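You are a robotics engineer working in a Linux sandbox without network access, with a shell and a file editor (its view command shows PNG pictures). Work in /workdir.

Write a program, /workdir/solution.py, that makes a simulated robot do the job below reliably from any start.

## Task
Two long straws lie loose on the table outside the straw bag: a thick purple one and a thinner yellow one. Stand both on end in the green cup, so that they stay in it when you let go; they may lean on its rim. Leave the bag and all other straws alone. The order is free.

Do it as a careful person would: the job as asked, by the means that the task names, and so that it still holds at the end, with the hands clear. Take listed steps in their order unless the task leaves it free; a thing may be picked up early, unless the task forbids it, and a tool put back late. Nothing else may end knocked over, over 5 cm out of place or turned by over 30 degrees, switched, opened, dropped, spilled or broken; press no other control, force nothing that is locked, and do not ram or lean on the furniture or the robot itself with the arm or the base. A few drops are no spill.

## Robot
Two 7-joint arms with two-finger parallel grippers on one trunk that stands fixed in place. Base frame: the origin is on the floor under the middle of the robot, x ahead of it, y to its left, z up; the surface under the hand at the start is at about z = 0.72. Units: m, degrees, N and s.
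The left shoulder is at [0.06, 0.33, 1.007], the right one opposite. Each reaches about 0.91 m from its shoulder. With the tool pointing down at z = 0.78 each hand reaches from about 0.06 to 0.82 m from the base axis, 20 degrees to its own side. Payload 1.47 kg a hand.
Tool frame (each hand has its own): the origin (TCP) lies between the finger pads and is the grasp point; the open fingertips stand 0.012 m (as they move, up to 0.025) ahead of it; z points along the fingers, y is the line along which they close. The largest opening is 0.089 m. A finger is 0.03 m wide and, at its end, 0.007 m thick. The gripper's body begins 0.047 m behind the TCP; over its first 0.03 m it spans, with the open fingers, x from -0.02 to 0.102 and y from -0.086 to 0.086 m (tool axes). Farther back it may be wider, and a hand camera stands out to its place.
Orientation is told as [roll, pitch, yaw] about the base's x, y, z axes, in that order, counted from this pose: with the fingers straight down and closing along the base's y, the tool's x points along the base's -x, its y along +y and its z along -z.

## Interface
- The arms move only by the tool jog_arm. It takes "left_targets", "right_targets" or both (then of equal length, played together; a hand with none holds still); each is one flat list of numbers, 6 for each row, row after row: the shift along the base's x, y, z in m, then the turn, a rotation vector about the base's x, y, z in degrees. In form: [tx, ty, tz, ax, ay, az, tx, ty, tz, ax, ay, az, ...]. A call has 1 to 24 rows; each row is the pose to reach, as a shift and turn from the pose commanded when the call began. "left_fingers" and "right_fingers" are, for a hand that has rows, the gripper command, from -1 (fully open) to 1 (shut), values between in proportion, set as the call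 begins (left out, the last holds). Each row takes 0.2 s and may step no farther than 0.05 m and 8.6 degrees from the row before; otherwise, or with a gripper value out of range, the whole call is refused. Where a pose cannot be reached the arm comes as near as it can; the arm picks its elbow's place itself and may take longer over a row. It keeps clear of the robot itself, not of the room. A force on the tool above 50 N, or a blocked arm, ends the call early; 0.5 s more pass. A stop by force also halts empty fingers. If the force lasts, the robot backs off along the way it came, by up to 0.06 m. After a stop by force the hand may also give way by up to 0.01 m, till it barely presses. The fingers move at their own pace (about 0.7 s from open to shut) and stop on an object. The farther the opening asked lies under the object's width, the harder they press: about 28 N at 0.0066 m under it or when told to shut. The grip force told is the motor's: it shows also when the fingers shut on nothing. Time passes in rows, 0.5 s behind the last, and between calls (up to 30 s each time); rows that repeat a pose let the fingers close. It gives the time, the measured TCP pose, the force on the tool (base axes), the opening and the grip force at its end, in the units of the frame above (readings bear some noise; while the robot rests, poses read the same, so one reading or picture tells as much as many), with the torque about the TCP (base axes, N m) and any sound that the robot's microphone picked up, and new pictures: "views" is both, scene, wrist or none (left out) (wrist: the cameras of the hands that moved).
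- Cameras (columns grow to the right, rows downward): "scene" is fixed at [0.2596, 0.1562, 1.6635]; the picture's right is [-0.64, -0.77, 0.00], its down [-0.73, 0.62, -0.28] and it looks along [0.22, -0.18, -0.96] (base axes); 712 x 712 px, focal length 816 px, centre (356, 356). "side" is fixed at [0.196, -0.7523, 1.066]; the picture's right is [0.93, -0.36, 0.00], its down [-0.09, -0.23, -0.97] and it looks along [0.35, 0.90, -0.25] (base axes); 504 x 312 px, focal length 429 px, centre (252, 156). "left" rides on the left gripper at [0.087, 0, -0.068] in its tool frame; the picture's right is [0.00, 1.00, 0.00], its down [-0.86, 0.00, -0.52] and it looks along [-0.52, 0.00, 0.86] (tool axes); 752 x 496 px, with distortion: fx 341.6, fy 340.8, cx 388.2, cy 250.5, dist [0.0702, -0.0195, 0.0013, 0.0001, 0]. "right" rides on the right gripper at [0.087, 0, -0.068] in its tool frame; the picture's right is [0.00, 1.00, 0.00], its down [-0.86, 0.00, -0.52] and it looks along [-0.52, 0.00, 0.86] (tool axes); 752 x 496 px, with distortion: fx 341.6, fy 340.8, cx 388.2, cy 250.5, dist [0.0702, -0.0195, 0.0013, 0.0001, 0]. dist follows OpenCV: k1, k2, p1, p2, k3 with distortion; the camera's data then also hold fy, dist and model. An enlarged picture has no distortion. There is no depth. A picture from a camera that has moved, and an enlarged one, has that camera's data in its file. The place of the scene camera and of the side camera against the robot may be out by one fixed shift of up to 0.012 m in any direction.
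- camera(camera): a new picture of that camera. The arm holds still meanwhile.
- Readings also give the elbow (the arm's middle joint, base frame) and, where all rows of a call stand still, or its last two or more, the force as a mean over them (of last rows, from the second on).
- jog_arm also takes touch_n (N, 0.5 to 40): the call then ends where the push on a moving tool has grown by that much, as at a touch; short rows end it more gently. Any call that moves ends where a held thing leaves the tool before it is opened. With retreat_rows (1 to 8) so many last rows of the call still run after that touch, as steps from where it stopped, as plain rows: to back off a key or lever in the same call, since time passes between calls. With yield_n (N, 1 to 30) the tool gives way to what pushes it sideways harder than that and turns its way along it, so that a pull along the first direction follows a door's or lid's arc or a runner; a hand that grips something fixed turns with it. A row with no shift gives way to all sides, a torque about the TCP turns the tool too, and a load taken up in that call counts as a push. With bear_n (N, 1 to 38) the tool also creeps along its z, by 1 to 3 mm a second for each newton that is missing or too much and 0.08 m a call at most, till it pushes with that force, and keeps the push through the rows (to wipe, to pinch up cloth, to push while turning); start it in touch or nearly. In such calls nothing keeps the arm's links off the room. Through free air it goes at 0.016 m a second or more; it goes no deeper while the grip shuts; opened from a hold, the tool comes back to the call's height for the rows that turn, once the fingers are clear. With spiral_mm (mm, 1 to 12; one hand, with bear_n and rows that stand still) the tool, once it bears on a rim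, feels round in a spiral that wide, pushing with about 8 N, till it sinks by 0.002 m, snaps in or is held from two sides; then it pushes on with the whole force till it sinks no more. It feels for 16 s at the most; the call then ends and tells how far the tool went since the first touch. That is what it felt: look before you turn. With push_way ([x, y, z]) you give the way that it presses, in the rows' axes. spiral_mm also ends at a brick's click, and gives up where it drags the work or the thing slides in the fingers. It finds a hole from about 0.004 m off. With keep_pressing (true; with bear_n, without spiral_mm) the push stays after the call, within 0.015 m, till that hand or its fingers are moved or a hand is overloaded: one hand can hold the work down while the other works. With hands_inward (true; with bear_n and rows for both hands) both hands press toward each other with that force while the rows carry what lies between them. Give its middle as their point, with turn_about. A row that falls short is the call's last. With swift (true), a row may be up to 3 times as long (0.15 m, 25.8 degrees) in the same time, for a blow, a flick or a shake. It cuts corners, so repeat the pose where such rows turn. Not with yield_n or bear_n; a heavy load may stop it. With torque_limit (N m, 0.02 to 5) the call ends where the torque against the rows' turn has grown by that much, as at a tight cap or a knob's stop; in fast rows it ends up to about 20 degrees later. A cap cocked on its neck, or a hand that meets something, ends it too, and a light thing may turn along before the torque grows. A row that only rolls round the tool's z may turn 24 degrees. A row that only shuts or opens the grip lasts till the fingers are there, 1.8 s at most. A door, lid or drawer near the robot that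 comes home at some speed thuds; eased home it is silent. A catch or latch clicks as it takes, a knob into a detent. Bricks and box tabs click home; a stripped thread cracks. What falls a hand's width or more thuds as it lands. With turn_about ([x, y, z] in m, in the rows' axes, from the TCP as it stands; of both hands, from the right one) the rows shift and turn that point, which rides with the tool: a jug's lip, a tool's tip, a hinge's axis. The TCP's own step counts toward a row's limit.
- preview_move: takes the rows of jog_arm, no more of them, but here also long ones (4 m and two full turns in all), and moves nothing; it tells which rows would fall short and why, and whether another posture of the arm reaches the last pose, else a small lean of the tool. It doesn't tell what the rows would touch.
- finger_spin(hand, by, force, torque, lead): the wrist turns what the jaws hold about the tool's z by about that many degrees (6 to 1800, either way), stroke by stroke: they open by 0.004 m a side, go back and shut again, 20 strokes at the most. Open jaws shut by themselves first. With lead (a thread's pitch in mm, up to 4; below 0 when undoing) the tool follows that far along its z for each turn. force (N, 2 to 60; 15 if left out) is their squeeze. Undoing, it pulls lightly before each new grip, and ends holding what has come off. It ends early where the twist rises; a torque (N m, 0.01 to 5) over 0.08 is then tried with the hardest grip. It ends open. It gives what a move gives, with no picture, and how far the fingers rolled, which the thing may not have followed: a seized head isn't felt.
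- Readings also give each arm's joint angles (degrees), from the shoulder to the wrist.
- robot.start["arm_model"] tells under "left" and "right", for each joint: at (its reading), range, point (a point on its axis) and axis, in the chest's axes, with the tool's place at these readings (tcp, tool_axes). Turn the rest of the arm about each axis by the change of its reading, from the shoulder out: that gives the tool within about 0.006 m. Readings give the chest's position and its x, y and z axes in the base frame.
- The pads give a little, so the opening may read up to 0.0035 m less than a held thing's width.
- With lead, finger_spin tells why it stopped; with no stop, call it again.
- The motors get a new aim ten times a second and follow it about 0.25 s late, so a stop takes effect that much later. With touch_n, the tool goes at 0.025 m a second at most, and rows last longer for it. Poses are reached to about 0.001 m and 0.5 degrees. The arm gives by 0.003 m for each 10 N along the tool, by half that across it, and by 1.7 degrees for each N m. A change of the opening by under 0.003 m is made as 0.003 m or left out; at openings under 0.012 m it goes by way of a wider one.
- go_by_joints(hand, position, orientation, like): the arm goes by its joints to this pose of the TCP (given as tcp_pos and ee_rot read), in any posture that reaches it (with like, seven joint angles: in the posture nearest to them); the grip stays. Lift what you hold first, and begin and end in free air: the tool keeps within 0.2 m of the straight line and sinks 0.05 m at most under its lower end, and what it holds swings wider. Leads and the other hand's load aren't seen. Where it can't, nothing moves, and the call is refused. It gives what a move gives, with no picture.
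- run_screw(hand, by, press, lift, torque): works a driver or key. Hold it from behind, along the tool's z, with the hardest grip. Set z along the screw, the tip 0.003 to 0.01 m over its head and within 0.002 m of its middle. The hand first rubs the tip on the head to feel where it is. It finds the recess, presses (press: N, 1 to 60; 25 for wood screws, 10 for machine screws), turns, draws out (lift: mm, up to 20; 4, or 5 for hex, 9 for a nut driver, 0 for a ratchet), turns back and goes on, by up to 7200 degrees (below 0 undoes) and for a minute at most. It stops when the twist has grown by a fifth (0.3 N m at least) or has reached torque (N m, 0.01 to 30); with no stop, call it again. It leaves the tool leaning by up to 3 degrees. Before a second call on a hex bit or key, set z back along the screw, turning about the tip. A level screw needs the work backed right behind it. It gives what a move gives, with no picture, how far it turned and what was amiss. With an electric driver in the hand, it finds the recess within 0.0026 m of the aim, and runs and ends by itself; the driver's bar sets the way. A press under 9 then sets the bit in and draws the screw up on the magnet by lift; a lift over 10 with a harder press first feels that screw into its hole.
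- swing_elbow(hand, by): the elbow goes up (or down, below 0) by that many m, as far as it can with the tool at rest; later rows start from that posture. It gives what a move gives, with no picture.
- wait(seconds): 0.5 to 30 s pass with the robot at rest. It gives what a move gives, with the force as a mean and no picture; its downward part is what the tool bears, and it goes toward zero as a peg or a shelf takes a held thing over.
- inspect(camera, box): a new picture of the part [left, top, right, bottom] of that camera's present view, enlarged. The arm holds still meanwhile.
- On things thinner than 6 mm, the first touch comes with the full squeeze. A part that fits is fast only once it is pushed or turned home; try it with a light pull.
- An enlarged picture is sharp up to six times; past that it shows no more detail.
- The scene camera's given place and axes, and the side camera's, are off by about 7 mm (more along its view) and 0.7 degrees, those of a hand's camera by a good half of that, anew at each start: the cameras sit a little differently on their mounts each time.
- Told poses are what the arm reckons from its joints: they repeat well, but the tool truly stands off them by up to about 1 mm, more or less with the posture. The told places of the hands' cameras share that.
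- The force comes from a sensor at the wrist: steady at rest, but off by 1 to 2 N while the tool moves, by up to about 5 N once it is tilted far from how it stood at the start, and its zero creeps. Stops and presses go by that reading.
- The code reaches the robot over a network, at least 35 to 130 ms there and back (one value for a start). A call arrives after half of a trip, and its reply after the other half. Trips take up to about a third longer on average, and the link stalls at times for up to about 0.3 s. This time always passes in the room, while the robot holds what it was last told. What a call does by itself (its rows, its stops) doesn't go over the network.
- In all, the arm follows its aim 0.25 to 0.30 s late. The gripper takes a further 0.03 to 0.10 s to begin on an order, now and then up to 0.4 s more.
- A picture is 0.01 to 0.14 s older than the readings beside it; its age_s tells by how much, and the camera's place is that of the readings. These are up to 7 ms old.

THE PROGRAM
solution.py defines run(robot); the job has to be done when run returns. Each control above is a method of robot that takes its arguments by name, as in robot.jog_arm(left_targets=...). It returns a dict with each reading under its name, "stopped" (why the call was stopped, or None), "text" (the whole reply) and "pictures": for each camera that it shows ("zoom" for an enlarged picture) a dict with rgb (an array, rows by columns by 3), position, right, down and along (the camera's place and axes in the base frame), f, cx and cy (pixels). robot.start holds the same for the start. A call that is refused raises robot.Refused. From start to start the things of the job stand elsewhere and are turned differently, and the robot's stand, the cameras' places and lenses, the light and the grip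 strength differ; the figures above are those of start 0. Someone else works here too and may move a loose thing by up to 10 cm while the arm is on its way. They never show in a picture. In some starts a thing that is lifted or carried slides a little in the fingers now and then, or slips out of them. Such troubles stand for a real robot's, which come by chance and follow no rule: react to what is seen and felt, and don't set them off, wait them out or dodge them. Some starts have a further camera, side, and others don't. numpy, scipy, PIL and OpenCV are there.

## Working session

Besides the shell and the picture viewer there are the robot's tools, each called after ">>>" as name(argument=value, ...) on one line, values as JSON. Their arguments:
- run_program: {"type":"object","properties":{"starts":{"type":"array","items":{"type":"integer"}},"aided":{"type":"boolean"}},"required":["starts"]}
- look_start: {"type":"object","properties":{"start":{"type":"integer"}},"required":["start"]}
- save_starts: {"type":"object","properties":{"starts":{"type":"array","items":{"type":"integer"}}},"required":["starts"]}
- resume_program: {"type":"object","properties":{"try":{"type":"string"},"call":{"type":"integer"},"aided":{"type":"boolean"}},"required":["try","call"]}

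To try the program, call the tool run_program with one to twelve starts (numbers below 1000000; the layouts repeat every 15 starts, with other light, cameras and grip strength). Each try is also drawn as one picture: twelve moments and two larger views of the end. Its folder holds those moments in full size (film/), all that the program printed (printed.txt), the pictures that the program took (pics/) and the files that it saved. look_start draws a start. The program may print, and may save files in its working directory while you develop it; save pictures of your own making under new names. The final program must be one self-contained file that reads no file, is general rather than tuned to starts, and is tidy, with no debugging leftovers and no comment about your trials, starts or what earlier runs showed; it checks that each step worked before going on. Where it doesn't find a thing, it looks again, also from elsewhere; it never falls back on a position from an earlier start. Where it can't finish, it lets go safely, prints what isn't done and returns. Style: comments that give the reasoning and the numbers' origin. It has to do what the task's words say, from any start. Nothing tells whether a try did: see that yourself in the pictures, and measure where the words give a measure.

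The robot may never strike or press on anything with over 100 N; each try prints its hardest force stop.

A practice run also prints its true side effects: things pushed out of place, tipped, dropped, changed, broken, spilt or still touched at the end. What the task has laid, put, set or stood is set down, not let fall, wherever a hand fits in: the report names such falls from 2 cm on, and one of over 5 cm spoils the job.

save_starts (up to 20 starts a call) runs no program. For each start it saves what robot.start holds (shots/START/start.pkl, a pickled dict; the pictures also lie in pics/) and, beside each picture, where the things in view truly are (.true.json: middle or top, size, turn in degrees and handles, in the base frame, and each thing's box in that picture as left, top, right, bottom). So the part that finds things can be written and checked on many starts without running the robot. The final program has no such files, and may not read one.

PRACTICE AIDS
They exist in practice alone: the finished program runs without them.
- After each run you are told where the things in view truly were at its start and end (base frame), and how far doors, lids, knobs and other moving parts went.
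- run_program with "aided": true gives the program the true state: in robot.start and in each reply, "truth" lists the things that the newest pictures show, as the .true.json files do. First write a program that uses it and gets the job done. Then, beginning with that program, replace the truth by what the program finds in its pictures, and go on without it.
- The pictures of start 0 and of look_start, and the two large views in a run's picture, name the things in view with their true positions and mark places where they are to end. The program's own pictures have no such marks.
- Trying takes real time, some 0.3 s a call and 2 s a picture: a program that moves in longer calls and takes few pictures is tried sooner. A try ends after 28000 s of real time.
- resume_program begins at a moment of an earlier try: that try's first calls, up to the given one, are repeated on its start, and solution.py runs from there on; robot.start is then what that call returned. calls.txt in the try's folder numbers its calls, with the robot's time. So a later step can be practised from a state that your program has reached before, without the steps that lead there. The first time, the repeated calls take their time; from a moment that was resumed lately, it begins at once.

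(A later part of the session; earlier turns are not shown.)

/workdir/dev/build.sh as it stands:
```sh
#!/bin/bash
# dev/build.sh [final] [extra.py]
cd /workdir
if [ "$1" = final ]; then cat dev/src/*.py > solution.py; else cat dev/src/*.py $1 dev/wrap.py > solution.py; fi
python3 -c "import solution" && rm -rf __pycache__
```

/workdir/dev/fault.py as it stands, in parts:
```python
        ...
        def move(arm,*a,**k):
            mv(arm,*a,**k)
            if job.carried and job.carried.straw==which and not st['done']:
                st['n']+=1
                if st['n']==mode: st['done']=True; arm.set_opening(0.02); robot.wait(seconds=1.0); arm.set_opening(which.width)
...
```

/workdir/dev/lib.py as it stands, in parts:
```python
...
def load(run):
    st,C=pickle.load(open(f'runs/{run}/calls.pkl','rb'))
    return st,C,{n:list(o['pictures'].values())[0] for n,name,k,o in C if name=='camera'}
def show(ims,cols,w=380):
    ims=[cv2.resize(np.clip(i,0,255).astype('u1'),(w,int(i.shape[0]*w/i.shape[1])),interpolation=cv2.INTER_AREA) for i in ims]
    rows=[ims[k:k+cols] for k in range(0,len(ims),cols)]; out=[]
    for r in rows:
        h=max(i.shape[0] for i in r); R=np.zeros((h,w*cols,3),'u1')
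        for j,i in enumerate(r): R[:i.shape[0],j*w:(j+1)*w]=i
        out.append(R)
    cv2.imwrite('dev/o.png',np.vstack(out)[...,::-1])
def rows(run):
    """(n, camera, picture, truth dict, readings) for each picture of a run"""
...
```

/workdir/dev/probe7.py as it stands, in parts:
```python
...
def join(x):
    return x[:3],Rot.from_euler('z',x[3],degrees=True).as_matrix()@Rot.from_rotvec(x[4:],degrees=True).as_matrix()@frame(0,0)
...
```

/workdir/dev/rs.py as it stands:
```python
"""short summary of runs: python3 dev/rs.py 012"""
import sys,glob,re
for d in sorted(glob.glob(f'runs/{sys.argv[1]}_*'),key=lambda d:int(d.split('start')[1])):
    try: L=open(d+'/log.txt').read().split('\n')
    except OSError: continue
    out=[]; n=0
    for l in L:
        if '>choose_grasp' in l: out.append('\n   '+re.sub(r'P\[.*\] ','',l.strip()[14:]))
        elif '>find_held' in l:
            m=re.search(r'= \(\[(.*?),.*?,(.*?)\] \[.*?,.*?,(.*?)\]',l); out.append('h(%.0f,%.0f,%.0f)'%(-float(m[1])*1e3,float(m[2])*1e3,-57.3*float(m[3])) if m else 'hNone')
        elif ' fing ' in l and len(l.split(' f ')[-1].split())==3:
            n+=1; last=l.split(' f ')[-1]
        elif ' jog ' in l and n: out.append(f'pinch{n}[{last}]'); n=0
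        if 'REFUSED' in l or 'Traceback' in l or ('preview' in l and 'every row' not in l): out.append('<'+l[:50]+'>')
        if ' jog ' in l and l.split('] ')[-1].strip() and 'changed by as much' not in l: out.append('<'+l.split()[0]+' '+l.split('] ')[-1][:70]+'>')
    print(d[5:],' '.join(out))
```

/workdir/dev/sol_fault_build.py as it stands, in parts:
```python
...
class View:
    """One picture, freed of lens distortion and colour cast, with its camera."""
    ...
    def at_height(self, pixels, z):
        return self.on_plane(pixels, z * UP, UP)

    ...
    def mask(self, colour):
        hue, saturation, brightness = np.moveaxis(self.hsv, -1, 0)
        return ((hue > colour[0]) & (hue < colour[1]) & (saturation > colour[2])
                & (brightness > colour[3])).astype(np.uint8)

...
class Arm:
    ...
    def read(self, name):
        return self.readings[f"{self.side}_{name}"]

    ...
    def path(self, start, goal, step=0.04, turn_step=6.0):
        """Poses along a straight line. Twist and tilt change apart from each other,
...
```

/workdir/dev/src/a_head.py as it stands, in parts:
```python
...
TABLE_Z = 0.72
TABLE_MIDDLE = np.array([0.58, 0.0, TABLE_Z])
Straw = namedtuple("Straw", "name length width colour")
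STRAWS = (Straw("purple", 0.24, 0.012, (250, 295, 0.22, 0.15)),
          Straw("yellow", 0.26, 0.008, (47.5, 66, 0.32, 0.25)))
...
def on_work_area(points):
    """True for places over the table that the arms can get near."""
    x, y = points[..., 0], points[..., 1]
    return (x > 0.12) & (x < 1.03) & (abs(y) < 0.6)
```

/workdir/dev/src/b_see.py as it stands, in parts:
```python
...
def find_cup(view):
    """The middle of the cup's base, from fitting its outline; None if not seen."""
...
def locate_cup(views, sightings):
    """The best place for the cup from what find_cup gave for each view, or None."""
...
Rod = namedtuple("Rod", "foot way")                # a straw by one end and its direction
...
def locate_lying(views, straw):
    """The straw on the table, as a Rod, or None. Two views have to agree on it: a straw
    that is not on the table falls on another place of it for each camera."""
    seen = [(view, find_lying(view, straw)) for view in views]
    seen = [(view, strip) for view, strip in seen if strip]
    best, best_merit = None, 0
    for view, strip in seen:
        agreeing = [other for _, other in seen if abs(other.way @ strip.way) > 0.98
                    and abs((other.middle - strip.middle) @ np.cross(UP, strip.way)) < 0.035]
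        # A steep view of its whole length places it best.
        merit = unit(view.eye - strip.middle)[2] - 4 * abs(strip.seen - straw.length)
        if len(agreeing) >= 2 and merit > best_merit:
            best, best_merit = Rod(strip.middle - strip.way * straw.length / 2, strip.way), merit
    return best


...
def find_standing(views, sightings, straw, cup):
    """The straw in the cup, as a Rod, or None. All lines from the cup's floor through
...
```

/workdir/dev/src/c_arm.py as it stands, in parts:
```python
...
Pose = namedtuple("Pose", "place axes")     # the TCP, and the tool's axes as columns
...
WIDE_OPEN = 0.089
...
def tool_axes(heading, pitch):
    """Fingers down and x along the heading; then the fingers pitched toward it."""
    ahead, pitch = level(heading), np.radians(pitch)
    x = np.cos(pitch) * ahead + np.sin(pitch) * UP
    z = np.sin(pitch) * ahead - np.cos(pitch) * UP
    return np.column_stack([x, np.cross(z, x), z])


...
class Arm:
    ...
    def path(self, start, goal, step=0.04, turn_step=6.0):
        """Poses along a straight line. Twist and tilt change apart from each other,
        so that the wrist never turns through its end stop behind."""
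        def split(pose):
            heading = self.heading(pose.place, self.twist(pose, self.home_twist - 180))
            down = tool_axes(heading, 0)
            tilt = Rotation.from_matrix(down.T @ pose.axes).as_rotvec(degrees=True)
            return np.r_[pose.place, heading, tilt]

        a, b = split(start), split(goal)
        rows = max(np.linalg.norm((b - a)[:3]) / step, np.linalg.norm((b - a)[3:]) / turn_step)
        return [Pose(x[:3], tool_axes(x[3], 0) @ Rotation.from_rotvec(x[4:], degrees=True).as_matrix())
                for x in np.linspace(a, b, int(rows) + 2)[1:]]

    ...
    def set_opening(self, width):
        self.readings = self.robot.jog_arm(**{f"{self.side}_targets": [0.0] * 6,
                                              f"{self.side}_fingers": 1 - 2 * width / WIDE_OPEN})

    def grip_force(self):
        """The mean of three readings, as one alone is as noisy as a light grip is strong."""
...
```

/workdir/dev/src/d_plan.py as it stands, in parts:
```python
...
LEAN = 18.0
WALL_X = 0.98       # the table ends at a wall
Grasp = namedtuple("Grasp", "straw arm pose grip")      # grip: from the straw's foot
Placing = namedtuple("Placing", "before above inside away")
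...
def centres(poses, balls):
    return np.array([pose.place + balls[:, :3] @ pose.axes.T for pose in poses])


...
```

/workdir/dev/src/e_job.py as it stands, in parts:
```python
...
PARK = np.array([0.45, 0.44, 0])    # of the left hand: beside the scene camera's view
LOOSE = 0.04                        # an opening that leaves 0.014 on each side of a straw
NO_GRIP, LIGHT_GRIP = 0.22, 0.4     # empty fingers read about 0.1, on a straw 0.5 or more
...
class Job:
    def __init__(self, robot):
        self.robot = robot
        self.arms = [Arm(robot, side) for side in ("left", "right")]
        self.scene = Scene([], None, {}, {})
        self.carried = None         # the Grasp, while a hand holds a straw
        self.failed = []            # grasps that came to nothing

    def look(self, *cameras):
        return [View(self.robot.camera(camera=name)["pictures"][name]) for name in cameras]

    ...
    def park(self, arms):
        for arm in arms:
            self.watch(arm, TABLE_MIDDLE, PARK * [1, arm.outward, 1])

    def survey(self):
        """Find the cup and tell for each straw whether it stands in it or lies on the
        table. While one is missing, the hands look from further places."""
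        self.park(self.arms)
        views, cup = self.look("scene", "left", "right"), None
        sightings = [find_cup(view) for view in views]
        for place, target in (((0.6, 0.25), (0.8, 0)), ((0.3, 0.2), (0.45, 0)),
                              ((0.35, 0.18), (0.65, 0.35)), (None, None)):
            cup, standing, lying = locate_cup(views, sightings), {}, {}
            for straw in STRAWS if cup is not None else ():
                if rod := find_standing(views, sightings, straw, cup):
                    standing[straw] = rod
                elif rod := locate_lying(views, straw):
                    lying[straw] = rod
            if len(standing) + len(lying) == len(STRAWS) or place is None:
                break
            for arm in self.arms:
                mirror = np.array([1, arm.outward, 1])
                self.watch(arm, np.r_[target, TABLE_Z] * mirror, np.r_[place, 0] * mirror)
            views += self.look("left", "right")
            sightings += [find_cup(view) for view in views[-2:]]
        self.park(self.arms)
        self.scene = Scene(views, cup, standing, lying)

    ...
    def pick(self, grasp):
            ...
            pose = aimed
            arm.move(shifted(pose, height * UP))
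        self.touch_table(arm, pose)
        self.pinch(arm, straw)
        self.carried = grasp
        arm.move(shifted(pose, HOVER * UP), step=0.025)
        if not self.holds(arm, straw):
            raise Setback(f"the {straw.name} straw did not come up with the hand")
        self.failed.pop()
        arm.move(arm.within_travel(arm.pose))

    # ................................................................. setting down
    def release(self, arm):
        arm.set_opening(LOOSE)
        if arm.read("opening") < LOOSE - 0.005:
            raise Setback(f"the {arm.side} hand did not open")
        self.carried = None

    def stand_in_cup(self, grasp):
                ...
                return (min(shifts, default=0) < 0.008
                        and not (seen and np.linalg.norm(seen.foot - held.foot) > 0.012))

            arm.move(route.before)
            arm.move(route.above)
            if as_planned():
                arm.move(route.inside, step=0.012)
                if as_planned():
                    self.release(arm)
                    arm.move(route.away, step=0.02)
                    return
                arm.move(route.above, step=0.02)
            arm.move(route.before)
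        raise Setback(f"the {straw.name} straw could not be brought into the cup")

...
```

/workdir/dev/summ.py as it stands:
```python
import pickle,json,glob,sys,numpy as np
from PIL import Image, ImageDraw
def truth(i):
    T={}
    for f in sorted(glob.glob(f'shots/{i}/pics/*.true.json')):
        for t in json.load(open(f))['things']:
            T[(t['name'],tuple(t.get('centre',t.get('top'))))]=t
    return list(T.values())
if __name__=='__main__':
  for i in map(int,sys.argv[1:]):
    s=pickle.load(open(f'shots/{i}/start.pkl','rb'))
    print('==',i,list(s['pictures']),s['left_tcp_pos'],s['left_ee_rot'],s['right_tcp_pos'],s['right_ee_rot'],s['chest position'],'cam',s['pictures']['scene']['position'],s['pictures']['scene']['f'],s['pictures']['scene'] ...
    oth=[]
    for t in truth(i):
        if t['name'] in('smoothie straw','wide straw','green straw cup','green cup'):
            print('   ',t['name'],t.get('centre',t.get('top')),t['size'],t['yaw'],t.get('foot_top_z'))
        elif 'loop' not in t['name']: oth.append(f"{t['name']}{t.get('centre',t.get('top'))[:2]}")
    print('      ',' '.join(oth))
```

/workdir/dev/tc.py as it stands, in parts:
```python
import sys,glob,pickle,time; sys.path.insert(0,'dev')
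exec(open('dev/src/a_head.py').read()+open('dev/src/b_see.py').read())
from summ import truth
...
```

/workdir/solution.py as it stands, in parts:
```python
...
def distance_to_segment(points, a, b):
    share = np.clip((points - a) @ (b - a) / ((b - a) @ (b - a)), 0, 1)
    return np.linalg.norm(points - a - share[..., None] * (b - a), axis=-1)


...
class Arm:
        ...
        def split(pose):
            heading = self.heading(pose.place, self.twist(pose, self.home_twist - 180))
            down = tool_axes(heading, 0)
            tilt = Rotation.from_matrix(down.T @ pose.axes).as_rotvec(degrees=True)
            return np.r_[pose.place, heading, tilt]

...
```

```bash
cd /workdir; sed -n 180,200p runs/022_start500028/log.txt | cut -c1-170; cat dev/t6.py; python3 - <<'E'
exec(open('dev/lib.py').read())
st,R=rows('022_start500028')
ns=[r for r in R if r[1]=='scene'][-2][0]
show([r[2]['rgb'] for r in R if ns<=r[0]<ns+3],3,w=480)
E
```

```text
111 fing left 89.0: 88.8  f 0.1
112 go_ left t157.0 [0.4495,0.4401,1.0998] o88.8/0.1 q[-28,-12,-1,110,22,88,75] 
113 go_ right t158.2 [0.451,-0.4395,1.0997] o88.8/0.1 q[-27,-12,-2,110,22,87,76] 
114 camera scene TRUE smoo[0.894, 0.03, 0.832] gree[0.897, 0.072, 0.724] wide[0.887, 0.104, 0.824]
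115 camera left TRUE smoo[0.894, 0.03, 0.832] gree[0.897, 0.072, 0.724] wide[0.887, 0.104, 0.824]
116 camera right TRUE smoo[0.894, 0.03, 0.832] gree[0.897, 0.072, 0.724] wide[0.887, 0.104, 0.824]
  >find_cup(scene#114) = [0.89,0.075,0.72]
  >find_cup(left#115) = [0.894,0.074,0.72]
  >find_cup(right#116) = [0.903,0.08,0.72]
  >locate_cup() = [0.894,0.074,0.72]
  >find_standing(purple) = ([0.908,0.053,0.724] [-0.201,0.508,0.837])
  >find_standing(yellow) = None
  >find_lying(scene#114 yellow) = ([0.907,0.023,0.724] [-0.403,0.915,-0.] 0.198)
  >find_lying(left#115 yellow) = ([0.956,-0.008,0.724] [-0.574,0.819,0.] 0.250)
  >find_lying(right#116 yellow) = None
  >locate_lying(yellow) = ([0.959,-0.096,0.724] [-0.403,0.915,-0.])
  >choose_grasp(yellow) = None
117 camera scene TRUE smoo[0.894, 0.03, 0.832] gree[0.897, 0.072, 0.724] wide[0.887, 0.104, 0.824]
118 camera left TRUE smoo[0.894, 0.03, 0.832] gree[0.897, 0.072, 0.724] wide[0.887, 0.104, 0.824]
119 camera right TRUE smoo[0.894, 0.03, 0.832] gree[0.897, 0.072, 0.724] wide[0.887, 0.104, 0.824]
  >find_cup(scene#117) = [0.89,0.075,0.72]
exec(open('dev/lib.py').read())
import re,inspect
src=open('dev/src/b_see.py').read(); f=src[src.index('def find_standing'):src.index('def free_room')]
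exec(f.replace("return Rod(cup + feet[best], ways[best]) if shown[-2, best] > 0.7 else None","return shown[:,best]"))
neg=[]
for d in sorted(glob.glob(f'runs/{sys.argv[1]}_*')):
    r=d[5:]; st,R=rows(r); out=[]; L=open(d+'/log.txt').read()
    if R[0][3]:
        g=[]
        for i,(n,c,p,T,o) in enumerate(R):
            for h in ('left','right'):
                if c==h and (o[h+'_opening']<0.02 or o[h+'_tcp_pos'][2]<0.78):
                    P=pose_of(o,h); q=min(((T[k]-P.place)@P.axes-PINCH for k in NAME.values() if k in T),key=np.linalg.norm); g.append(('|' if o[h+'_opening']>0.02 else '')+str(round(q@as_grasped(0).way*1e3)))
        out.append(' '.join(g[:12]))
    done=0
    for i,(n,c,p,T,o) in enumerate(R):
        if c=='scene' and o['left_opening']>0.08 and o['right_opening']>0.08:
            V=[View(x[2]) for x in R[i:i+3]]; S=[find_cup(v) for v in V]; cup=locate_cup(V,S)
            for s in STRAWS:
                sh=find_standing(V,S,s,cup)
                if sh[1]>0.45 and sh[1]<0.85: out.append(f'{s.name[0]}#{n}{sh.round(2)}')
                elif sh[1]<=0.45: neg.append(sh[1])
    print(r[9:],*out)
print('neg max',max(neg))
```

View /workdir/dev/o.png

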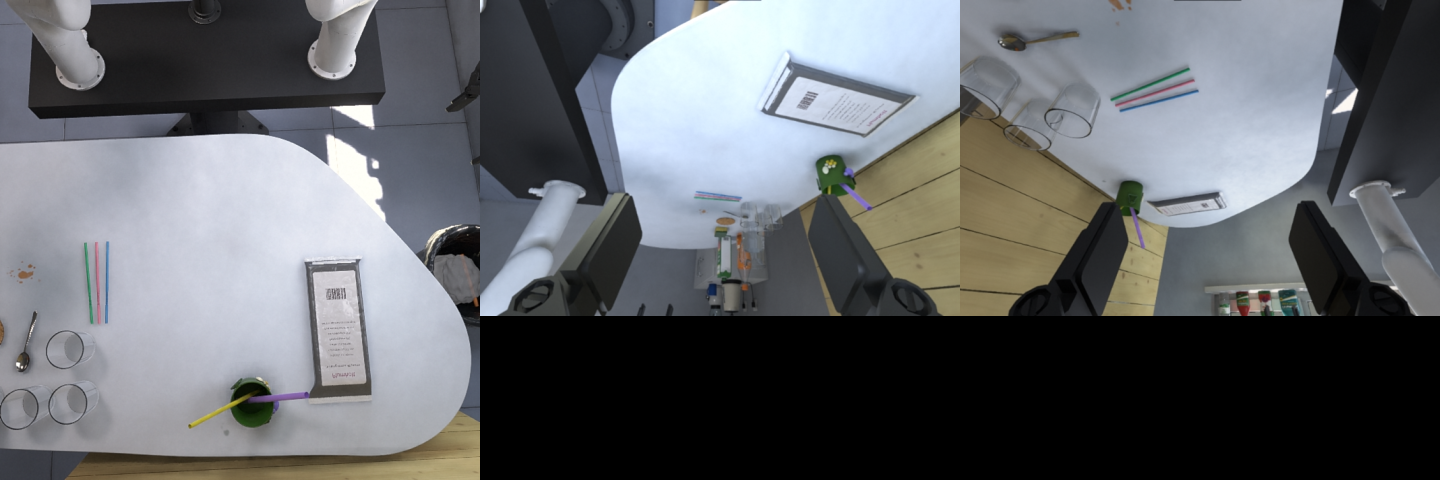

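```bash
cd /workdir; cat > dev/t8.py <<'E'
# agreement between views on lying straws, from the logs
import re,glob,numpy as np
A=[]
for d in glob.glob('runs/01[234]_*')+glob.glob('runs/022_*'):
    S=[]
    for l in open(d+'/log.txt'):
        m=re.search(r'>find_lying\((\w+)#\d+ (\w+)\) = \(\[(.*?)\] \[(.*?)\] (.*?)\)',l)
        if m: S.append((m[1],np.array(eval(m[3])),np.array(eval(m[4])),float(m[5])))
        elif '>locate_lying' in l and 'None' not in l:
            w=np.array(eval(re.findall(r'\[(.*?)\]',l)[1]))
            b=min(S,key=lambda s:np.linalg.norm(s[2]-w))
            o=sorted((np.degrees(np.arcsin(min(1,abs(np.cross(s[2],w)[2])))),abs(np.cross(s[1]-b[1],w)[2]),s[3]) for s in S if s is not b)
            A.append((*o[0],b[3],d[5:])); S=[]
        elif '>find_lying' not in l: S=[]
A.sort(); print(len(A)); print(*[tuple(round(float(x),3) if not isinstance(x,str) else x for x in a) for a in A[-6:]],sep='\n')
print('lateral',np.percentile([a[1] for a in A],[50,95,100]),'best seen',np.percentile([a[3] for a in A],[0,2,5,50]))
E
python3 dev/t8.py; python3 - <<'E'
import pickle
st,C=pickle.load(open('/workdir/runs/022_start500027/calls.pkl','rb'))
for n,c,o in [(n,k['camera'],o) for n,name,k,o in C if name=='camera' and k['camera']=='scene'][-3:]:
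    T=o['truth']; T=T.get('things',T) if isinstance(T,dict) else T
    print(n,[(t['name'][:4],t.get('centre',t.get('top')),t.get('foot_top_z')) for t in T if t['name'] in('wide straw','smoothie straw','green cup')])
E
```

```text
158
(0.954, 0.004, 0.244, 0.242, '022_start500025')
(0.985, 0.012, 0.258, 0.258, '013_start2000')
(1.001, 0.011, 0.242, 0.238, '022_start500028')
(1.001, 0.011, 0.244, 0.238, '022_start500028')
(1.113, 0.012, 0.258, 0.258, '013_start2000')
(11.254, 0.032, 0.25, 0.198, '022_start500028')
lateral [0.0055935  0.01691125 0.032342  ] best seen [0.198 0.236 0.238 0.258]
102 [('smoo', [0.802, -0.089, 0.984], [0.854, 1.114]), ('gree', [0.8, -0.084, 0.724], None), ('wide', [0.804, -0.05, 0.824], [0.721, 0.927])]
106 [('smoo', [0.792, -0.115, 0.848], [0.724, 0.973]), ('gree', [0.8, -0.084, 0.724], None), ('wide', [0.804, -0.05, 0.824], [0.721, 0.927])]
115 [('smoo', [0.787, -0.121, 0.845], [0.723, 0.967]), ('gree', [0.8, -0.084, 0.724], None), ('wide', [0.804, -0.05, 0.824], [0.721, 0.927])]
```

```bash
cd /workdir; python3 - <<'E'
import sys; sys.path.insert(0,'dev'); from sub import sub
sub('b_see.py',[
('''        agreeing = [other for _, other in seen if abs(other.way @ strip.way) > 0.98
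''','''        # Within 4 degrees and 0.035, the most that the cameras' own errors come to.
        agreeing = [other for _, other in seen if abs(other.way @ strip.way) > 0.9975
'''),
])
sub('a_head.py',[
('''TABLE_MIDDLE = np.array([0.58, 0.0, TABLE_Z])
''','''TABLE_MIDDLE = np.array([0.58, 0.0, TABLE_Z])
WALL_X = 0.98       # the table ends at a wall
'''),
('(x < 1.03)','(x < WALL_X)'),
])
sub('d_plan.py',[('''WALL_X = 0.98       # the table ends at a wall
''','')])
sub('e_job.py',[
('''        self.failed = []            # grasps that came to nothing
''','''        self.failed = []            # grasps that came to nothing
        self.stood = set()          # straws that were let go in the cup
'''),
(('        table. While one is missing','            for arm in self.arms:\n                mirror'),
'''        table. While one is missing, or not where it was put, look from further places."""
        self.park(self.arms)
        views = self.look("scene", "left", "right")
        sightings = [find_cup(view) for view in views]
        for place, target in (*LOOKOUTS, (None, None)):
            cup, standing, lying = locate_cup(views, sightings), {}, {}
            for straw in STRAWS if cup is not None else ():
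                upright = find_standing(views, sightings, straw, cup)
                flat = locate_lying(views, straw)
                if upright and (straw in self.stood or not flat):
                    standing[straw] = upright
                elif flat:
                    lying[straw] = flat
            if len(standing) + len(set(lying) - self.stood) == len(STRAWS) or place is None:
                break
'''),
('''LOOSE = 0.04 ''','''# Where else the left hand looks from, and at what: the far, the near and its own side
# of the table. The right hand mirrors these.
LOOKOUTS = (((0.6, 0.25), (0.8, 0)), ((0.3, 0.2), (0.45, 0)), ((0.35, 0.18), (0.65, 0.35)))
LOOSE = 0.04 '''),
('''                    self.release(arm)
                    arm.move(route.away''','''                    self.release(arm)
                    self.stood.add(straw)
                    arm.move(route.away'''),
('''        self.failed.pop()
''','''        self.failed.pop()
        self.stood.discard(straw)
'''),
])
E
sed -n 1,60p dev/src/e_job.py; grep -h "find_cup" runs/0{12,13,14,22}_*/log.txt | grep -v None | sed 's/.*= \[//' | cut -d, -f1 | sort -n | tail -2
```

```text
# --------------------------------------------------------------------- the job
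Scene = namedtuple("Scene", "views cup standing lying")    # the last two: Rods by straw
PARK = np.array([0.45, 0.44, 0])    # of the left hand: beside the scene camera's view
# Where else the left hand looks from, and at what: the far, the near and its own side
# of the table. The right hand mirrors these.
LOOKOUTS = (((0.6, 0.25), (0.8, 0)), ((0.3, 0.2), (0.45, 0)), ((0.35, 0.18), (0.65, 0.35)))
LOOSE = 0.04                        # an opening that leaves 0.014 on each side of a straw
NO_GRIP, LIGHT_GRIP = 0.22, 0.4     # empty fingers read about 0.1, on a straw 0.5 or more
ROUNDS = 8                          # two are needed; the rest are for setbacks


class Job:
    def __init__(self, robot):
        self.robot = robot
        self.arms = [Arm(robot, side) for side in ("left", "right")]
        self.scene = Scene([], None, {}, {})
        self.carried = None         # the Grasp, while a hand holds a straw
        self.failed = []            # grasps that came to nothing
        self.stood = set()          # straws that were let go in the cup

    def look(self, *cameras):
        return [View(self.robot.camera(camera=name)["pictures"][name]) for name in cameras]

    # ............................................................... finding things
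    def watch(self, arm, target, place):
        pose = arm.looking(target, place)
        if not arm.is_at(pose):
            arm.swing(pose)

    def park(self, arms):
        for arm in arms:
            self.watch(arm, TABLE_MIDDLE, PARK * [1, arm.outward, 1])

    def survey(self):
        """Find the cup and tell for each straw whether it stands in it or lies on the
        table. While one is missing, or not where it was put, look from further places."""
        self.park(self.arms)
        views = self.look("scene", "left", "right")
        sightings = [find_cup(view) for view in views]
        for place, target in (*LOOKOUTS, (None, None)):
            cup, standing, lying = locate_cup(views, sightings), {}, {}
            for straw in STRAWS if cup is not None else ():
                upright = find_standing(views, sightings, straw, cup)
                flat = locate_lying(views, straw)
                if upright and (straw in self.stood or not flat):
                    standing[straw] = upright
                elif flat:
                    lying[straw] = flat
            if len(standing) + len(set(lying) - self.stood) == len(STRAWS) or place is None:
                break
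            for arm in self.arms:
                mirror = np.array([1, arm.outward, 1])
                self.watch(arm, np.r_[target, TABLE_Z] * mirror, np.r_[place, 0] * mirror)
            views += self.look("left", "right")
            sightings += [find_cup(view) for view in views[-2:]]
        self.park(self.arms)
        self.scene = Scene(views, cup, standing, lying)

0.904
0.904
```

```bash
cd /workdir; python3 - <<'E'
exec(open('dev/lib.py').read())
import json
for s in range(15):
    st=pickle.load(open(f'shots/{s}/start.pkl','rb'))
    T=json.load(open(f'shots/{s}/pics/000_scene.true.json')); T=T.get('things',T) if isinstance(T,dict) else T
    T={t['name']:t.get('centre',t.get('top')) for t in T}
    v=View(st['pictures']['scene']); m=v.mask((25,50,0.25,0.15))
    P=v.at_height(np.argwhere(m)[:,::-1],TABLE_Z); P=P[(P[:,0]>0.85)&(abs(P[:,1])<0.25)]
    print(s,'bag',T.get('straw bag'),'cup',T.get('green cup'),'wall',len(P),np.percentile(P[:,0],3).round(3) if len(P)>300 else None)
E
```

```text
0 bag [0.754, 0.232, 0.731] cup [0.618, 0.101, 0.724] wall 15194 0.999
1 bag None cup [0.726, -0.038, 0.724] wall 2363 1.025
2 bag [0.754, 0.282, 0.731] cup [0.8, -0.084, 0.724] wall 22900 1.012
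3 bag None cup [0.897, 0.072, 0.724] wall 19023 1.021
4 bag [0.704, 0.232, 0.731] cup [0.741, -0.114, 0.724] wall 11570 0.974
5 bag None cup [0.837, 0.067, 0.724] wall 29250 1.021
6 bag [0.754, 0.182, 0.731] cup [0.783, -0.245, 0.724] wall 420 1.028
7 bag [0.704, 0.282, 0.731] cup [0.81, -0.089, 0.724] wall 28462 0.961
8 bag None cup [0.84, -0.243, 0.724] wall 0 None
9 bag None cup [0.868, -0.015, 0.724] wall 22496 1.02
10 bag [0.804, 0.282, 0.731] cup [0.711, 0.103, 0.724] wall 17770 1.057
11 bag [0.704, 0.232, 0.731] cup [0.864, 0.03, 0.724] wall 25744 0.968
12 bag [0.704, 0.232, 0.731] cup [0.623, 0.06, 0.724] wall 12422 0.959
13 bag [0.704, 0.282, 0.731] cup [0.59, 0.134, 0.724] wall 48 None
14 bag [0.754, 0.232, 0.731] cup [0.58, 0.009, 0.724] wall 0 None
```

```bash
cd /workdir; python3 - <<'E'
import sys; sys.path.insert(0,'dev'); from sub import sub
sub('a_head.py',[('WALL_X = 0.98       # the table ends at a wall','WALL_X = 0.97       # a wall stands behind the table, about here at the nearest'),
('(x < WALL_X)','(x < 1.0)')])
E
dev/build.sh final; awk 'length>96{print FILENAME": "FNR": "length}' solution.py; python3 - <<'E'
import ast,re
s=open('/workdir/solution.py').read(); t=ast.parse(s)
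names={n.id for n in ast.walk(t) if isinstance(n,ast.Name) and isinstance(n.ctx,ast.Store)}|{n.name for n in ast.walk(t) if isinstance(n,(ast.FunctionDef,ast.ClassDef))}
print([n for n in names if len(re.findall(r'\b'+n+r'\b',s))<2], len(s.split('\n')))
E
dev/build.sh
```

```text
solution.py: 261: 97
solution.py: 419: 103
solution.py: 488: 97
solution.py: 553: 99
solution.py: 747: 98
solution.py: 823: 98
[] 929
```

>>> run_program(starts=[610005,610006,610007,610008,610009,610010,610011,610012], aided=true)

```text
start 610005: the program ran to its end; ended at 141 s after 111 calls; force stops 0; side effects: none; picture: runs/023_start610005/film.png
truly, at the start (base frame, m): smoothie straw middle [0.446, 0.154, 0.724], turned -140.0 degrees; green cup top [0.618, 0.101, 0.724], turned -89.0 degrees; wide straw middle [0.594, -0.171, 0.726], turned 34.0 degrees; near loop of the green cup middle [0.583, 0.133, 0.793], turned to 0.0 degrees (shut 0.0, open 160.0); green straw cup middle [0.626, 0.102, 0.772], turned -89.0 degrees; far loop of the green cup middle [0.653, 0.069, 0.793], turned to 0.0 degrees (shut 0.0, open 160.0); short bendy straw middle [0.508, -0.34, 0.723], turned 0.0 degrees; short bendy straw middle [0.508, -0.362, 0.723], turned 3.0 degrees; short bendy straw middle [0.508, -0.384, 0.723], turned 6.0 degrees; straw bag middle [0.754, 0.232, 0.731]; tumbler middle [0.658, -0.4, 0.766], turned -90.0 degrees
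truly, at the end (base frame, m): smoothie straw middle [0.609, 0.141, 0.832], turned 89.0 degrees; green cup top [0.618, 0.101, 0.724], turned -89.0 degrees; wide straw middle [0.65, 0.089, 0.825], turned -33.0 degrees; short bendy straw middle [0.508, -0.384, 0.723], turned 6.0 degrees; short bendy straw middle [0.508, -0.362, 0.723], turned 3.0 degrees; short bendy straw middle [0.508, -0.34, 0.723], turned 0.0 degrees; tumbler middle [0.658, -0.4, 0.766], turned -90.0 degrees; teaspoon middle [0.638, -0.52, 0.727], turned -10.0 degrees
truly, parts that move: near loop of the green cup turns from 0 (shut) to 160 (open) degrees: 0 at the start, 0 to 0 on the way, 0 at the end; far loop of the green cup turns from 0 (shut) to 160 (open) degrees: 0 at the start, 0 to 0 on the way, 0 at the end
Done: both straws stand in the cup.

start 610006: the program ran to its end; ended at 151 s after 127 calls; force stops 0; side effects: none; picture: runs/023_start610006/film.png
truly, at the start (base frame, m): smoothie straw middle [0.319, 0.071, 0.724], turned 49.0 degrees; green cup top [0.726, -0.038, 0.724], turned 173.0 degrees; wide straw middle [0.569, -0.01, 0.726], turned 63.0 degrees; straw bag middle [0.754, 0.282, 0.731]; near loop of the green cup middle [0.763, -0.008, 0.793], turned to 0.0 degrees (shut 0.0, open 160.0); far loop of the green cup middle [0.689, -0.068, 0.793], turned to 0.0 degrees (shut 0.0, open 160.0); short bendy straw middle [0.571, -0.29, 0.723], turned 0.0 degrees; short bendy straw middle [0.571, -0.312, 0.723], turned 3.0 degrees; green straw cup middle [0.726, -0.046, 0.772], turned 173.0 degrees; short bendy straw middle [0.571, -0.334, 0.723], turned 6.0 degrees; tumbler middle [0.721, -0.35, 0.766], turned -90.0 degrees
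truly, at the end (base frame, m): smoothie straw middle [0.716, -0.079, 0.832], turned -90.0 degrees; green cup top [0.726, -0.038, 0.724], turned 173.0 degrees; wide straw middle [0.755, -0.02, 0.824], turned -143.0 degrees; short bendy straw middle [0.571, -0.334, 0.723], turned 6.0 degrees; short bendy straw middle [0.571, -0.312, 0.723], turned 3.0 degrees; short bendy straw middle [0.571, -0.29, 0.723], turned 0.0 degrees
truly, parts that move: near loop of the green cup turns from 0 (shut) to 160 (open) degrees: 0 at the start, 0 to 0 on the way, 0 at the end; far loop of the green cup turns from 0 (shut) to 160 (open) degrees: 0 at the start, 0 to 0 on the way, 0 at the end
Done: both straws stand in the cup.

start 610007: the program ran to its end; ended at 122 s after 99 calls; force stops 0; side effects: none; picture: runs/023_start610007/film.png
truly, at the start (base frame, m): smoothie straw middle [0.35, 0.093, 0.724], turned -165.0 degrees; green cup top [0.8, -0.084, 0.724], turned -132.0 degrees; wide straw middle [0.6, -0.103, 0.726], turned 52.0 degrees; short bendy straw middle [0.571, -0.29, 0.723], turned 0.0 degrees; short bendy straw middle [0.571, -0.312, 0.723], turned 3.0 degrees; short bendy straw middle [0.571, -0.334, 0.723], turned 6.0 degrees; straw bag middle [0.754, 0.282, 0.731]; tumbler middle [0.721, -0.35, 0.766], turned -90.0 degrees; far loop of the green cup middle [0.804, -0.131, 0.793], turned to 0.0 degrees (shut 0.0, open 160.0)
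truly, at the end (base frame, m): smoothie straw middle [0.771, -0.114, 0.831], turned 56.0 degrees; green cup top [0.8, -0.084, 0.724], turned -132.0 degrees; wide straw middle [0.822, -0.112, 0.825], turned -35.0 degrees; short bendy straw middle [0.571, -0.334, 0.723], turned 6.0 degrees; short bendy straw middle [0.571, -0.312, 0.723], turned 3.0 degrees; short bendy straw middle [0.571, -0.29, 0.723], turned 0.0 degrees
truly, parts that move: far loop of the green cup turns from 0 (shut) to 160 (open) degrees: 0 at the start, 0 to 0 on the way, 0 at the end; near loop of the green cup turns from 0 (shut) to 160 (open) degrees: 0 at the start, 0 to 0 on the way, 0 at the end
Done: both straws stand in the cup.

start 610008: the program ran to its end; ended at 143 s after 104 calls; force stops 0; side effects: none; picture: runs/023_start610008/film.png
truly, at the start (base frame, m): smoothie straw middle [0.421, 0.115, 0.724], turned 44.0 degrees; green cup top [0.897, 0.072, 0.724], turned -6.0 degrees; wide straw middle [0.67, -0.001, 0.726], turned -24.0 degrees; short bendy straw middle [0.62, -0.259, 0.723], turned 0.0 degrees; short bendy straw middle [0.62, -0.281, 0.723], turned 3.0 degrees; short bendy straw middle [0.62, -0.303, 0.723], turned 6.0 degrees; straw bag middle [0.754, 0.282, 0.731]; tumbler middle [0.77, -0.319, 0.766], turned -90.0 degrees
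truly, at the end (base frame, m): smoothie straw middle [0.859, 0.056, 0.831], turned -168.0 degrees; green cup top [0.897, 0.072, 0.724], turned -6.0 degrees; wide straw middle [0.917, 0.1, 0.824], turned -131.0 degrees; short bendy straw middle [0.62, -0.303, 0.723], turned 6.0 degrees; short bendy straw middle [0.62, -0.281, 0.723], turned 3.0 degrees
truly, parts that move: near loop of the green cup turns from 0 (shut) to 160 (open) degrees: 0 at the start, 0 to 0 on the way, 0 at the end; far loop of the green cup turns from 0 (shut) to 160 (open) degrees: 0 at the start, 0 to 0 on the way, 0 at the end
Done: both straws stand in the cup.

start 610009: the program ran to its end; ended at 157 s after 129 calls; force stops 0; side effects: none; picture: runs/023_start610009/film.png
truly, at the start (base frame, m): smoothie straw middle [0.382, 0.026, 0.724], turned 67.0 degrees; green cup top [0.741, -0.114, 0.724], turned -177.0 degrees; wide straw middle [0.628, 0.006, 0.726], turned -175.0 degrees; far loop of the green cup middle [0.71, -0.15, 0.793], turned to 0.0 degrees (shut 0.0, open 160.0); straw bag middle [0.704, 0.232, 0.731]; short bendy straw middle [0.527, -0.34, 0.723], turned 0.0 degrees; short bendy straw middle [0.527, -0.362, 0.723], turned 3.0 degrees; short bendy straw middle [0.527, -0.384, 0.723], turned 6.0 degrees; tumbler middle [0.677, -0.4, 0.766], turned -90.0 degrees; green straw cup middle [0.742, -0.122, 0.772], turned -177.0 degrees; near loop of the green cup middle [0.772, -0.078, 0.793], turned to 0.0 degrees (shut 0.0, open 160.0); tumbler middle [0.787, -0.39, 0.766], turned -90.0 degrees; teaspoon middle [0.657, -0.52, 0.727], turned -10.0 degrees; tumbler middle [0.792, -0.49, 0.766], turned -90.0 degrees
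truly, at the end (base frame, m): smoothie straw middle [0.753, -0.075, 0.832], turned 86.0 degrees; green cup top [0.741, -0.114, 0.724], turned -177.0 degrees; wide straw middle [0.736, -0.148, 0.824], turned -96.0 degrees; short bendy straw middle [0.527, -0.384, 0.723], turned 6.0 degrees; short bendy straw middle [0.527, -0.362, 0.723], turned 3.0 degrees; short bendy straw middle [0.527, -0.34, 0.723], turned 0.0 degrees; tumbler middle [0.677, -0.4, 0.766], turned -90.0 degrees; teaspoon middle [0.657, -0.52, 0.727], turned -10.0 degrees
truly, parts that move: far loop of the green cup turns from 0 (shut) to 160 (open) degrees: 0 at the start, 0 to 0 on the way, 0 at the end; near loop of the green cup turns from 0 (shut) to 160 (open) degrees: 0 at the start, 0 to 0 on the way, 0 at the end
Done: both straws stand in the cup.

start 610010: the program ran to its end; ended at 143 s after 116 calls; force stops 0; side effects: none; picture: runs/023_start610010/film.png
truly, at the start (base frame, m): smoothie straw middle [0.346, 0.065, 0.724], turned -124.0 degrees; green cup top [0.837, 0.067, 0.724], turned 86.0 degrees; wide straw middle [0.609, -0.087, 0.726], turned 70.0 degrees; short bendy straw middle [0.492, -0.29, 0.723], turned 0.0 degrees; tumbler middle [0.642, -0.35, 0.766], turned -90.0 degrees; short bendy straw middle [0.492, -0.312, 0.723], turned 3.0 degrees; short bendy straw middle [0.492, -0.334, 0.723], turned 6.0 degrees; tumbler middle [0.752, -0.34, 0.766], turned -90.0 degrees; teaspoon middle [0.622, -0.47, 0.727], turned -10.0 degrees; tumbler middle [0.757, -0.44, 0.766], turned -90.0 degrees; straw bag middle [0.754, 0.282, 0.731]; far loop of the green cup middle [0.805, 0.102, 0.793], turned to 0.0 degrees (shut 0.0, open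 160.0); green straw cup middle [0.829, 0.066, 0.772], turned 86.0 degrees; coaster middle [0.602, -0.58, 0.723], turned -90.0 degrees; water jug middle [0.742, -0.6, 0.825], turned -110.0 degrees
truly, at the end (base frame, m): smoothie straw middle [0.797, 0.077, 0.831], turned -3.0 degrees; green cup top [0.837, 0.067, 0.724], turned 86.0 degrees; wide straw middle [0.861, 0.043, 0.824], turned -38.0 degrees; short bendy straw middle [0.492, -0.334, 0.723], turned 6.0 degrees; short bendy straw middle [0.492, -0.312, 0.723], turned 3.0 degrees; short bendy straw middle [0.492, -0.29, 0.723], turned 0.0 degrees; tumbler middle [0.642, -0.35, 0.766], turned -90.0 degrees; teaspoon middle [0.622, -0.47, 0.727], turned -10.0 degrees; coaster middle [0.602, -0.58, 0.723], turned -90.0 degrees; water jug middle [0.742, -0.6, 0.825], turned -110.0 degrees
truly, parts that move: far loop of the green cup turns from 0 (shut) to 160 (open) degrees: 0 at the start, 0 to 0 on the way, 0 at the end; near loop of the green cup turns from 0 (shut) to 160 (open) degrees: 0 at the start, 0 to 0 on the way, 0 at the end
Done: both straws stand in the cup.

start 610011: the program ran to its end; ended at 124 s after 107 calls; force stops 0; side effects: none; picture: runs/023_start610011/film.png
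truly, at the start (base frame, m): smoothie straw middle [0.488, 0.082, 0.724], turned 61.0 degrees; green cup top [0.783, -0.245, 0.724], turned -151.0 degrees; wide straw middle [0.547, -0.277, 0.726], turned 143.0 degrees; short bendy straw middle [0.62, -0.52, 0.723], turned 0.0 degrees; short bendy straw middle [0.62, -0.542, 0.723], turned 3.0 degrees; short bendy straw middle [0.62, -0.564, 0.723], turned 6.0 degrees; far loop of the green cup middle [0.771, -0.291, 0.793], turned to 0.0 degrees (shut 0.0, open 160.0); green straw cup middle [0.788, -0.251, 0.772], turned -151.0 degrees; straw bag middle [0.754, 0.182, 0.731]; tumbler middle [0.77, -0.58, 0.766], turned -90.0 degrees; near loop of the green cup middle [0.795, -0.199, 0.793], turned to 0.0 degrees (shut 0.0, open 160.0)
truly, at the end (base frame, m): smoothie straw middle [0.791, -0.286, 0.831], turned -89.0 degrees; green cup top [0.783, -0.245, 0.724], turned -151.0 degrees; wide straw middle [0.79, -0.212, 0.824], turned -107.0 degrees; short bendy straw middle [0.62, -0.52, 0.723], turned 0.0 degrees; short bendy straw middle [0.62, -0.542, 0.723], turned 3.0 degrees; short bendy straw middle [0.62, -0.564, 0.723], turned 6.0 degrees
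truly, parts that move: far loop of the green cup turns from 0 (shut) to 160 (open) degrees: 0 at the start, 0 to 0 on the way, 0 at the end; near loop of the green cup turns from 0 (shut) to 160 (open) degrees: 0 at the start, 0 to 0 on the way, 0 at the end
Done: both straws stand in the cup.

start 610012: the program ran to its end; ended at 130 s after 103 calls; force stops 0; side effects: none; picture: runs/023_start610012/film.png
truly, at the start (base frame, m): smoothie straw middle [0.382, -0.083, 0.724], turned 117.0 degrees; green cup top [0.81, -0.089, 0.724], turned -171.0 degrees; wide straw middle [0.569, -0.162, 0.726], turned -150.0 degrees; short bendy straw middle [0.57, -0.412, 0.723], turned 0.0 degrees; short bendy straw middle [0.57, -0.434, 0.723], turned 3.0 degrees; short bendy straw middle [0.57, -0.456, 0.723], turned 6.0 degrees; tumbler middle [0.72, -0.472, 0.766], turned -90.0 degrees; far loop of the green cup middle [0.783, -0.128, 0.793], turned to 0.0 degrees (shut 0.0, open 160.0); straw bag middle [0.704, 0.282, 0.731]
truly, at the end (base frame, m): smoothie straw middle [0.773, -0.107, 0.831], turned 31.0 degrees; green cup top [0.81, -0.089, 0.724], turned -171.0 degrees; wide straw middle [0.832, -0.117, 0.826], turned 147.0 degrees; short bendy straw middle [0.57, -0.434, 0.723], turned 3.0 degrees; short bendy straw middle [0.57, -0.456, 0.723], turned 6.0 degrees; short bendy straw middle [0.57, -0.412, 0.723], turned 0.0 degrees; tumbler middle [0.72, -0.472, 0.766], turned -90.0 degrees
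truly, parts that move: far loop of the green cup turns from 0 (shut) to 160 (open) degrees: 0 at the start, 0 to 0 on the way, 0 at the end; near loop of the green cup turns from 0 (shut) to 160 (open) degrees: 0 at the start, 0 to 0 on the way, 0 at the end
Done: both straws stand in the cup.
```

```bash
cd /workdir; python3 dev/rs.py 023 | cut -c1-200; dev/build.sh final; for n in 261 419 488 553 747 823; do sed -n "${n}p" solution.py; done; cat dev/t5.py
```

```text
023_start610005 
   purple) = (purple right 0.168) pinch4[0.5 0.9 0.9] h(160,57,12) h(160,57,12) h(159,57,12) 
   yellow) = (yellow left 0.188) pinch3[1.0 1.0 1.2] h(181,59,11) h(181,59,11) h(182,58,11)
023_start610006 
   purple) = (purple left 0.168) pinch10[0.6 0.1 0.7] h(159,58,12) h(159,58,12) h(160,58,12) 
   yellow) = (yellow right 0.188) pinch1[0.6 0.7 1.1] h(179,60,12) h(178,59,11) h(179,60,12)
023_start610007 
   purple) = (purple right 0.168) pinch2[0.5 0.7 0.7] h(153,56,12) h(153,56,12) h(153,57,12) 
   yellow) = (yellow left 0.188) pinch2[1.5 1.5 1.7] h(182,60,12) h(181,60,12) h(183,57,11)
023_start610008 
   purple) = (purple left 0.168) pinch3[1.1 0.6 0.7] h(153,53,11) h(153,55,12) h(153,53,11) 
   yellow) = (yellow left 0.188) pinch2[1.5 0.8 1.6] h(175,59,11) h(174,61,12) h(174,64,13)
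023_start610009 
   purple) = (purple left 0.168) pinch9[0.9 1.4 0.8] h(159,58,12) h(160,58,12) h(159,58,12) 
   yellow) = (yellow right 0.188) pinch2[2.1 1.4 1.3] h(178,60,12) h(179,61,12) h(178,60,12)
023_start610010 
   purple) = (purple right 0.168) pinch4[0.9 0.7 1.0] h(163,57,12) h(162,57,12) h(162,57,12) 
   yellow) = (yellow right 0.188) pinch1[1.1 1.1 1.7] h(181,61,12) h(181,61,12) h(182,62,12)
023_start610011 
   purple) = (purple right 0.168) pinch3[0.6 0.2 0.4] h(161,58,12) h(161,57,12) h(161,58,12) 
   yellow) = (yellow right 0.170) pinch3[1.6 1.1 0.7] h(159,57,12) h(159,57,12) h(159,57,12)
023_start610012 
   purple) = (purple right 0.168) pinch3[1.1 1.3 0.9] h(162,58,12) h(161,58,12) h(161,58,12) 
   yellow) = (yellow left 0.188) pinch2[1.0 1.3 1.6] h(178,62,12) h(175,62,12) h(172,61,12)
            best, best_merit = Rod(strip.middle - strip.way * straw.length / 2, strip.way), merit
        return [Pose(x[:3], tool_axes(x[3], 0) @ Rotation.from_rotvec(x[4:], degrees=True).as_matrix())
                                              f"{self.side}_fingers": 1 - 2 * width / WIDE_OPEN})
    gaps = [distance_to_segment(centres(poses, balls), rod.foot, rod.foot + straw.length * rod.way)
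            if force > LIGHT_GRIP and (arm.read("opening") < straw.width + 0.0002 or attempt > 8):
                        or Rod(rod.foot + cup - last, rod.way) for other, rod in standing.items()}
exec(open('dev/lib.py').read())
import re
for d in sorted(glob.glob(f'runs/{sys.argv[1]}_*')):
    n=int(d.split('start')[1]); T={t['name']:t for t in truth(n%15)}; L=open(d+'/log.txt').read(); out=[]
    for s in STRAWS:
        e=[]
        for m in re.finditer(r'>locate_lying\(%s\) = \(\[(.*?)\] \[(.*?)\]'%s.name,L):
            c=np.array(eval(m[1]))+np.array(eval(m[2]))*s.length/2; e.append(int(span(c,np.array(T[NAME[s.name]]['centre']))*1e3))
        out.append(f'{s.name}{e}')
    out.append('cup'+str([int(span(np.array(eval(m[1])),np.array(T['green cup']['top']))*1e3) for m in re.finditer(r'>locate_cup\(\) = \[(.*?)\]',L)]))
    print(n,*out)
```

```bash
cd /workdir; python3 - <<'E'
import sys; sys.path.insert(0,'dev'); from sub import sub
sub('b_see.py',[('''            best, best_merit = Rod(strip.middle - strip.way * straw.length / 2, strip.way), merit
''','''            best_merit = merit
            best = Rod(strip.middle - strip.way * straw.length / 2, strip.way)
''')])
sub('c_arm.py',[('''        a, b = split(start), split(goal)
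''','''        def join(parts):
            tilt = Rotation.from_rotvec(parts[4:], degrees=True).as_matrix()
            return Pose(parts[:3], tool_axes(parts[3], 0) @ tilt)

        a, b = split(start), split(goal)
'''),
('''        return [Pose(x[:3], tool_axes(x[3], 0) @ Rotation.from_rotvec(x[4:], degrees=True).as_matrix())
                for x in np.linspace(a, b, int(rows) + 2)[1:]]
''','''        return [join(parts) for parts in np.linspace(a, b, int(rows) + 2)[1:]]
'''),
('''        self.readings = self.robot.jog_arm(**{f"{self.side}_targets": [0.0] * 6,
                                              f"{self.side}_fingers": 1 - 2 * width / WIDE_OPEN})
''','''        self.readings = self.robot.jog_arm(**{
            f"{self.side}_targets": [0.0] * 6,
            f"{self.side}_fingers": 1 - 2 * width / WIDE_OPEN})
''')])
sub('d_plan.py',[('''    gaps = [distance_to_segment(centres(poses, balls), rod.foot, rod.foot + straw.length * rod.way)
''','''    places = centres(poses, balls)
    gaps = [distance_to_segment(places, rod.foot, rod.foot + straw.length * rod.way)
''')])
sub('e_job.py',[('''            if force > LIGHT_GRIP and (arm.read("opening") < straw.width + 0.0002 or attempt > 8):
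''','''            snug = arm.read("opening") < straw.width + 0.0002
            if force > LIGHT_GRIP and (snug or attempt > 8):
'''),
('''                        or Rod(rod.foot + cup - last, rod.way) for other, rod in standing.items()}
''','''                        or Rod(rod.foot + cup - last, rod.way)
                        for other, rod in standing.items()}
''')])
E
dev/build.sh final; awk 'length>96' solution.py; dev/build.sh
```

```text
(no output)
```

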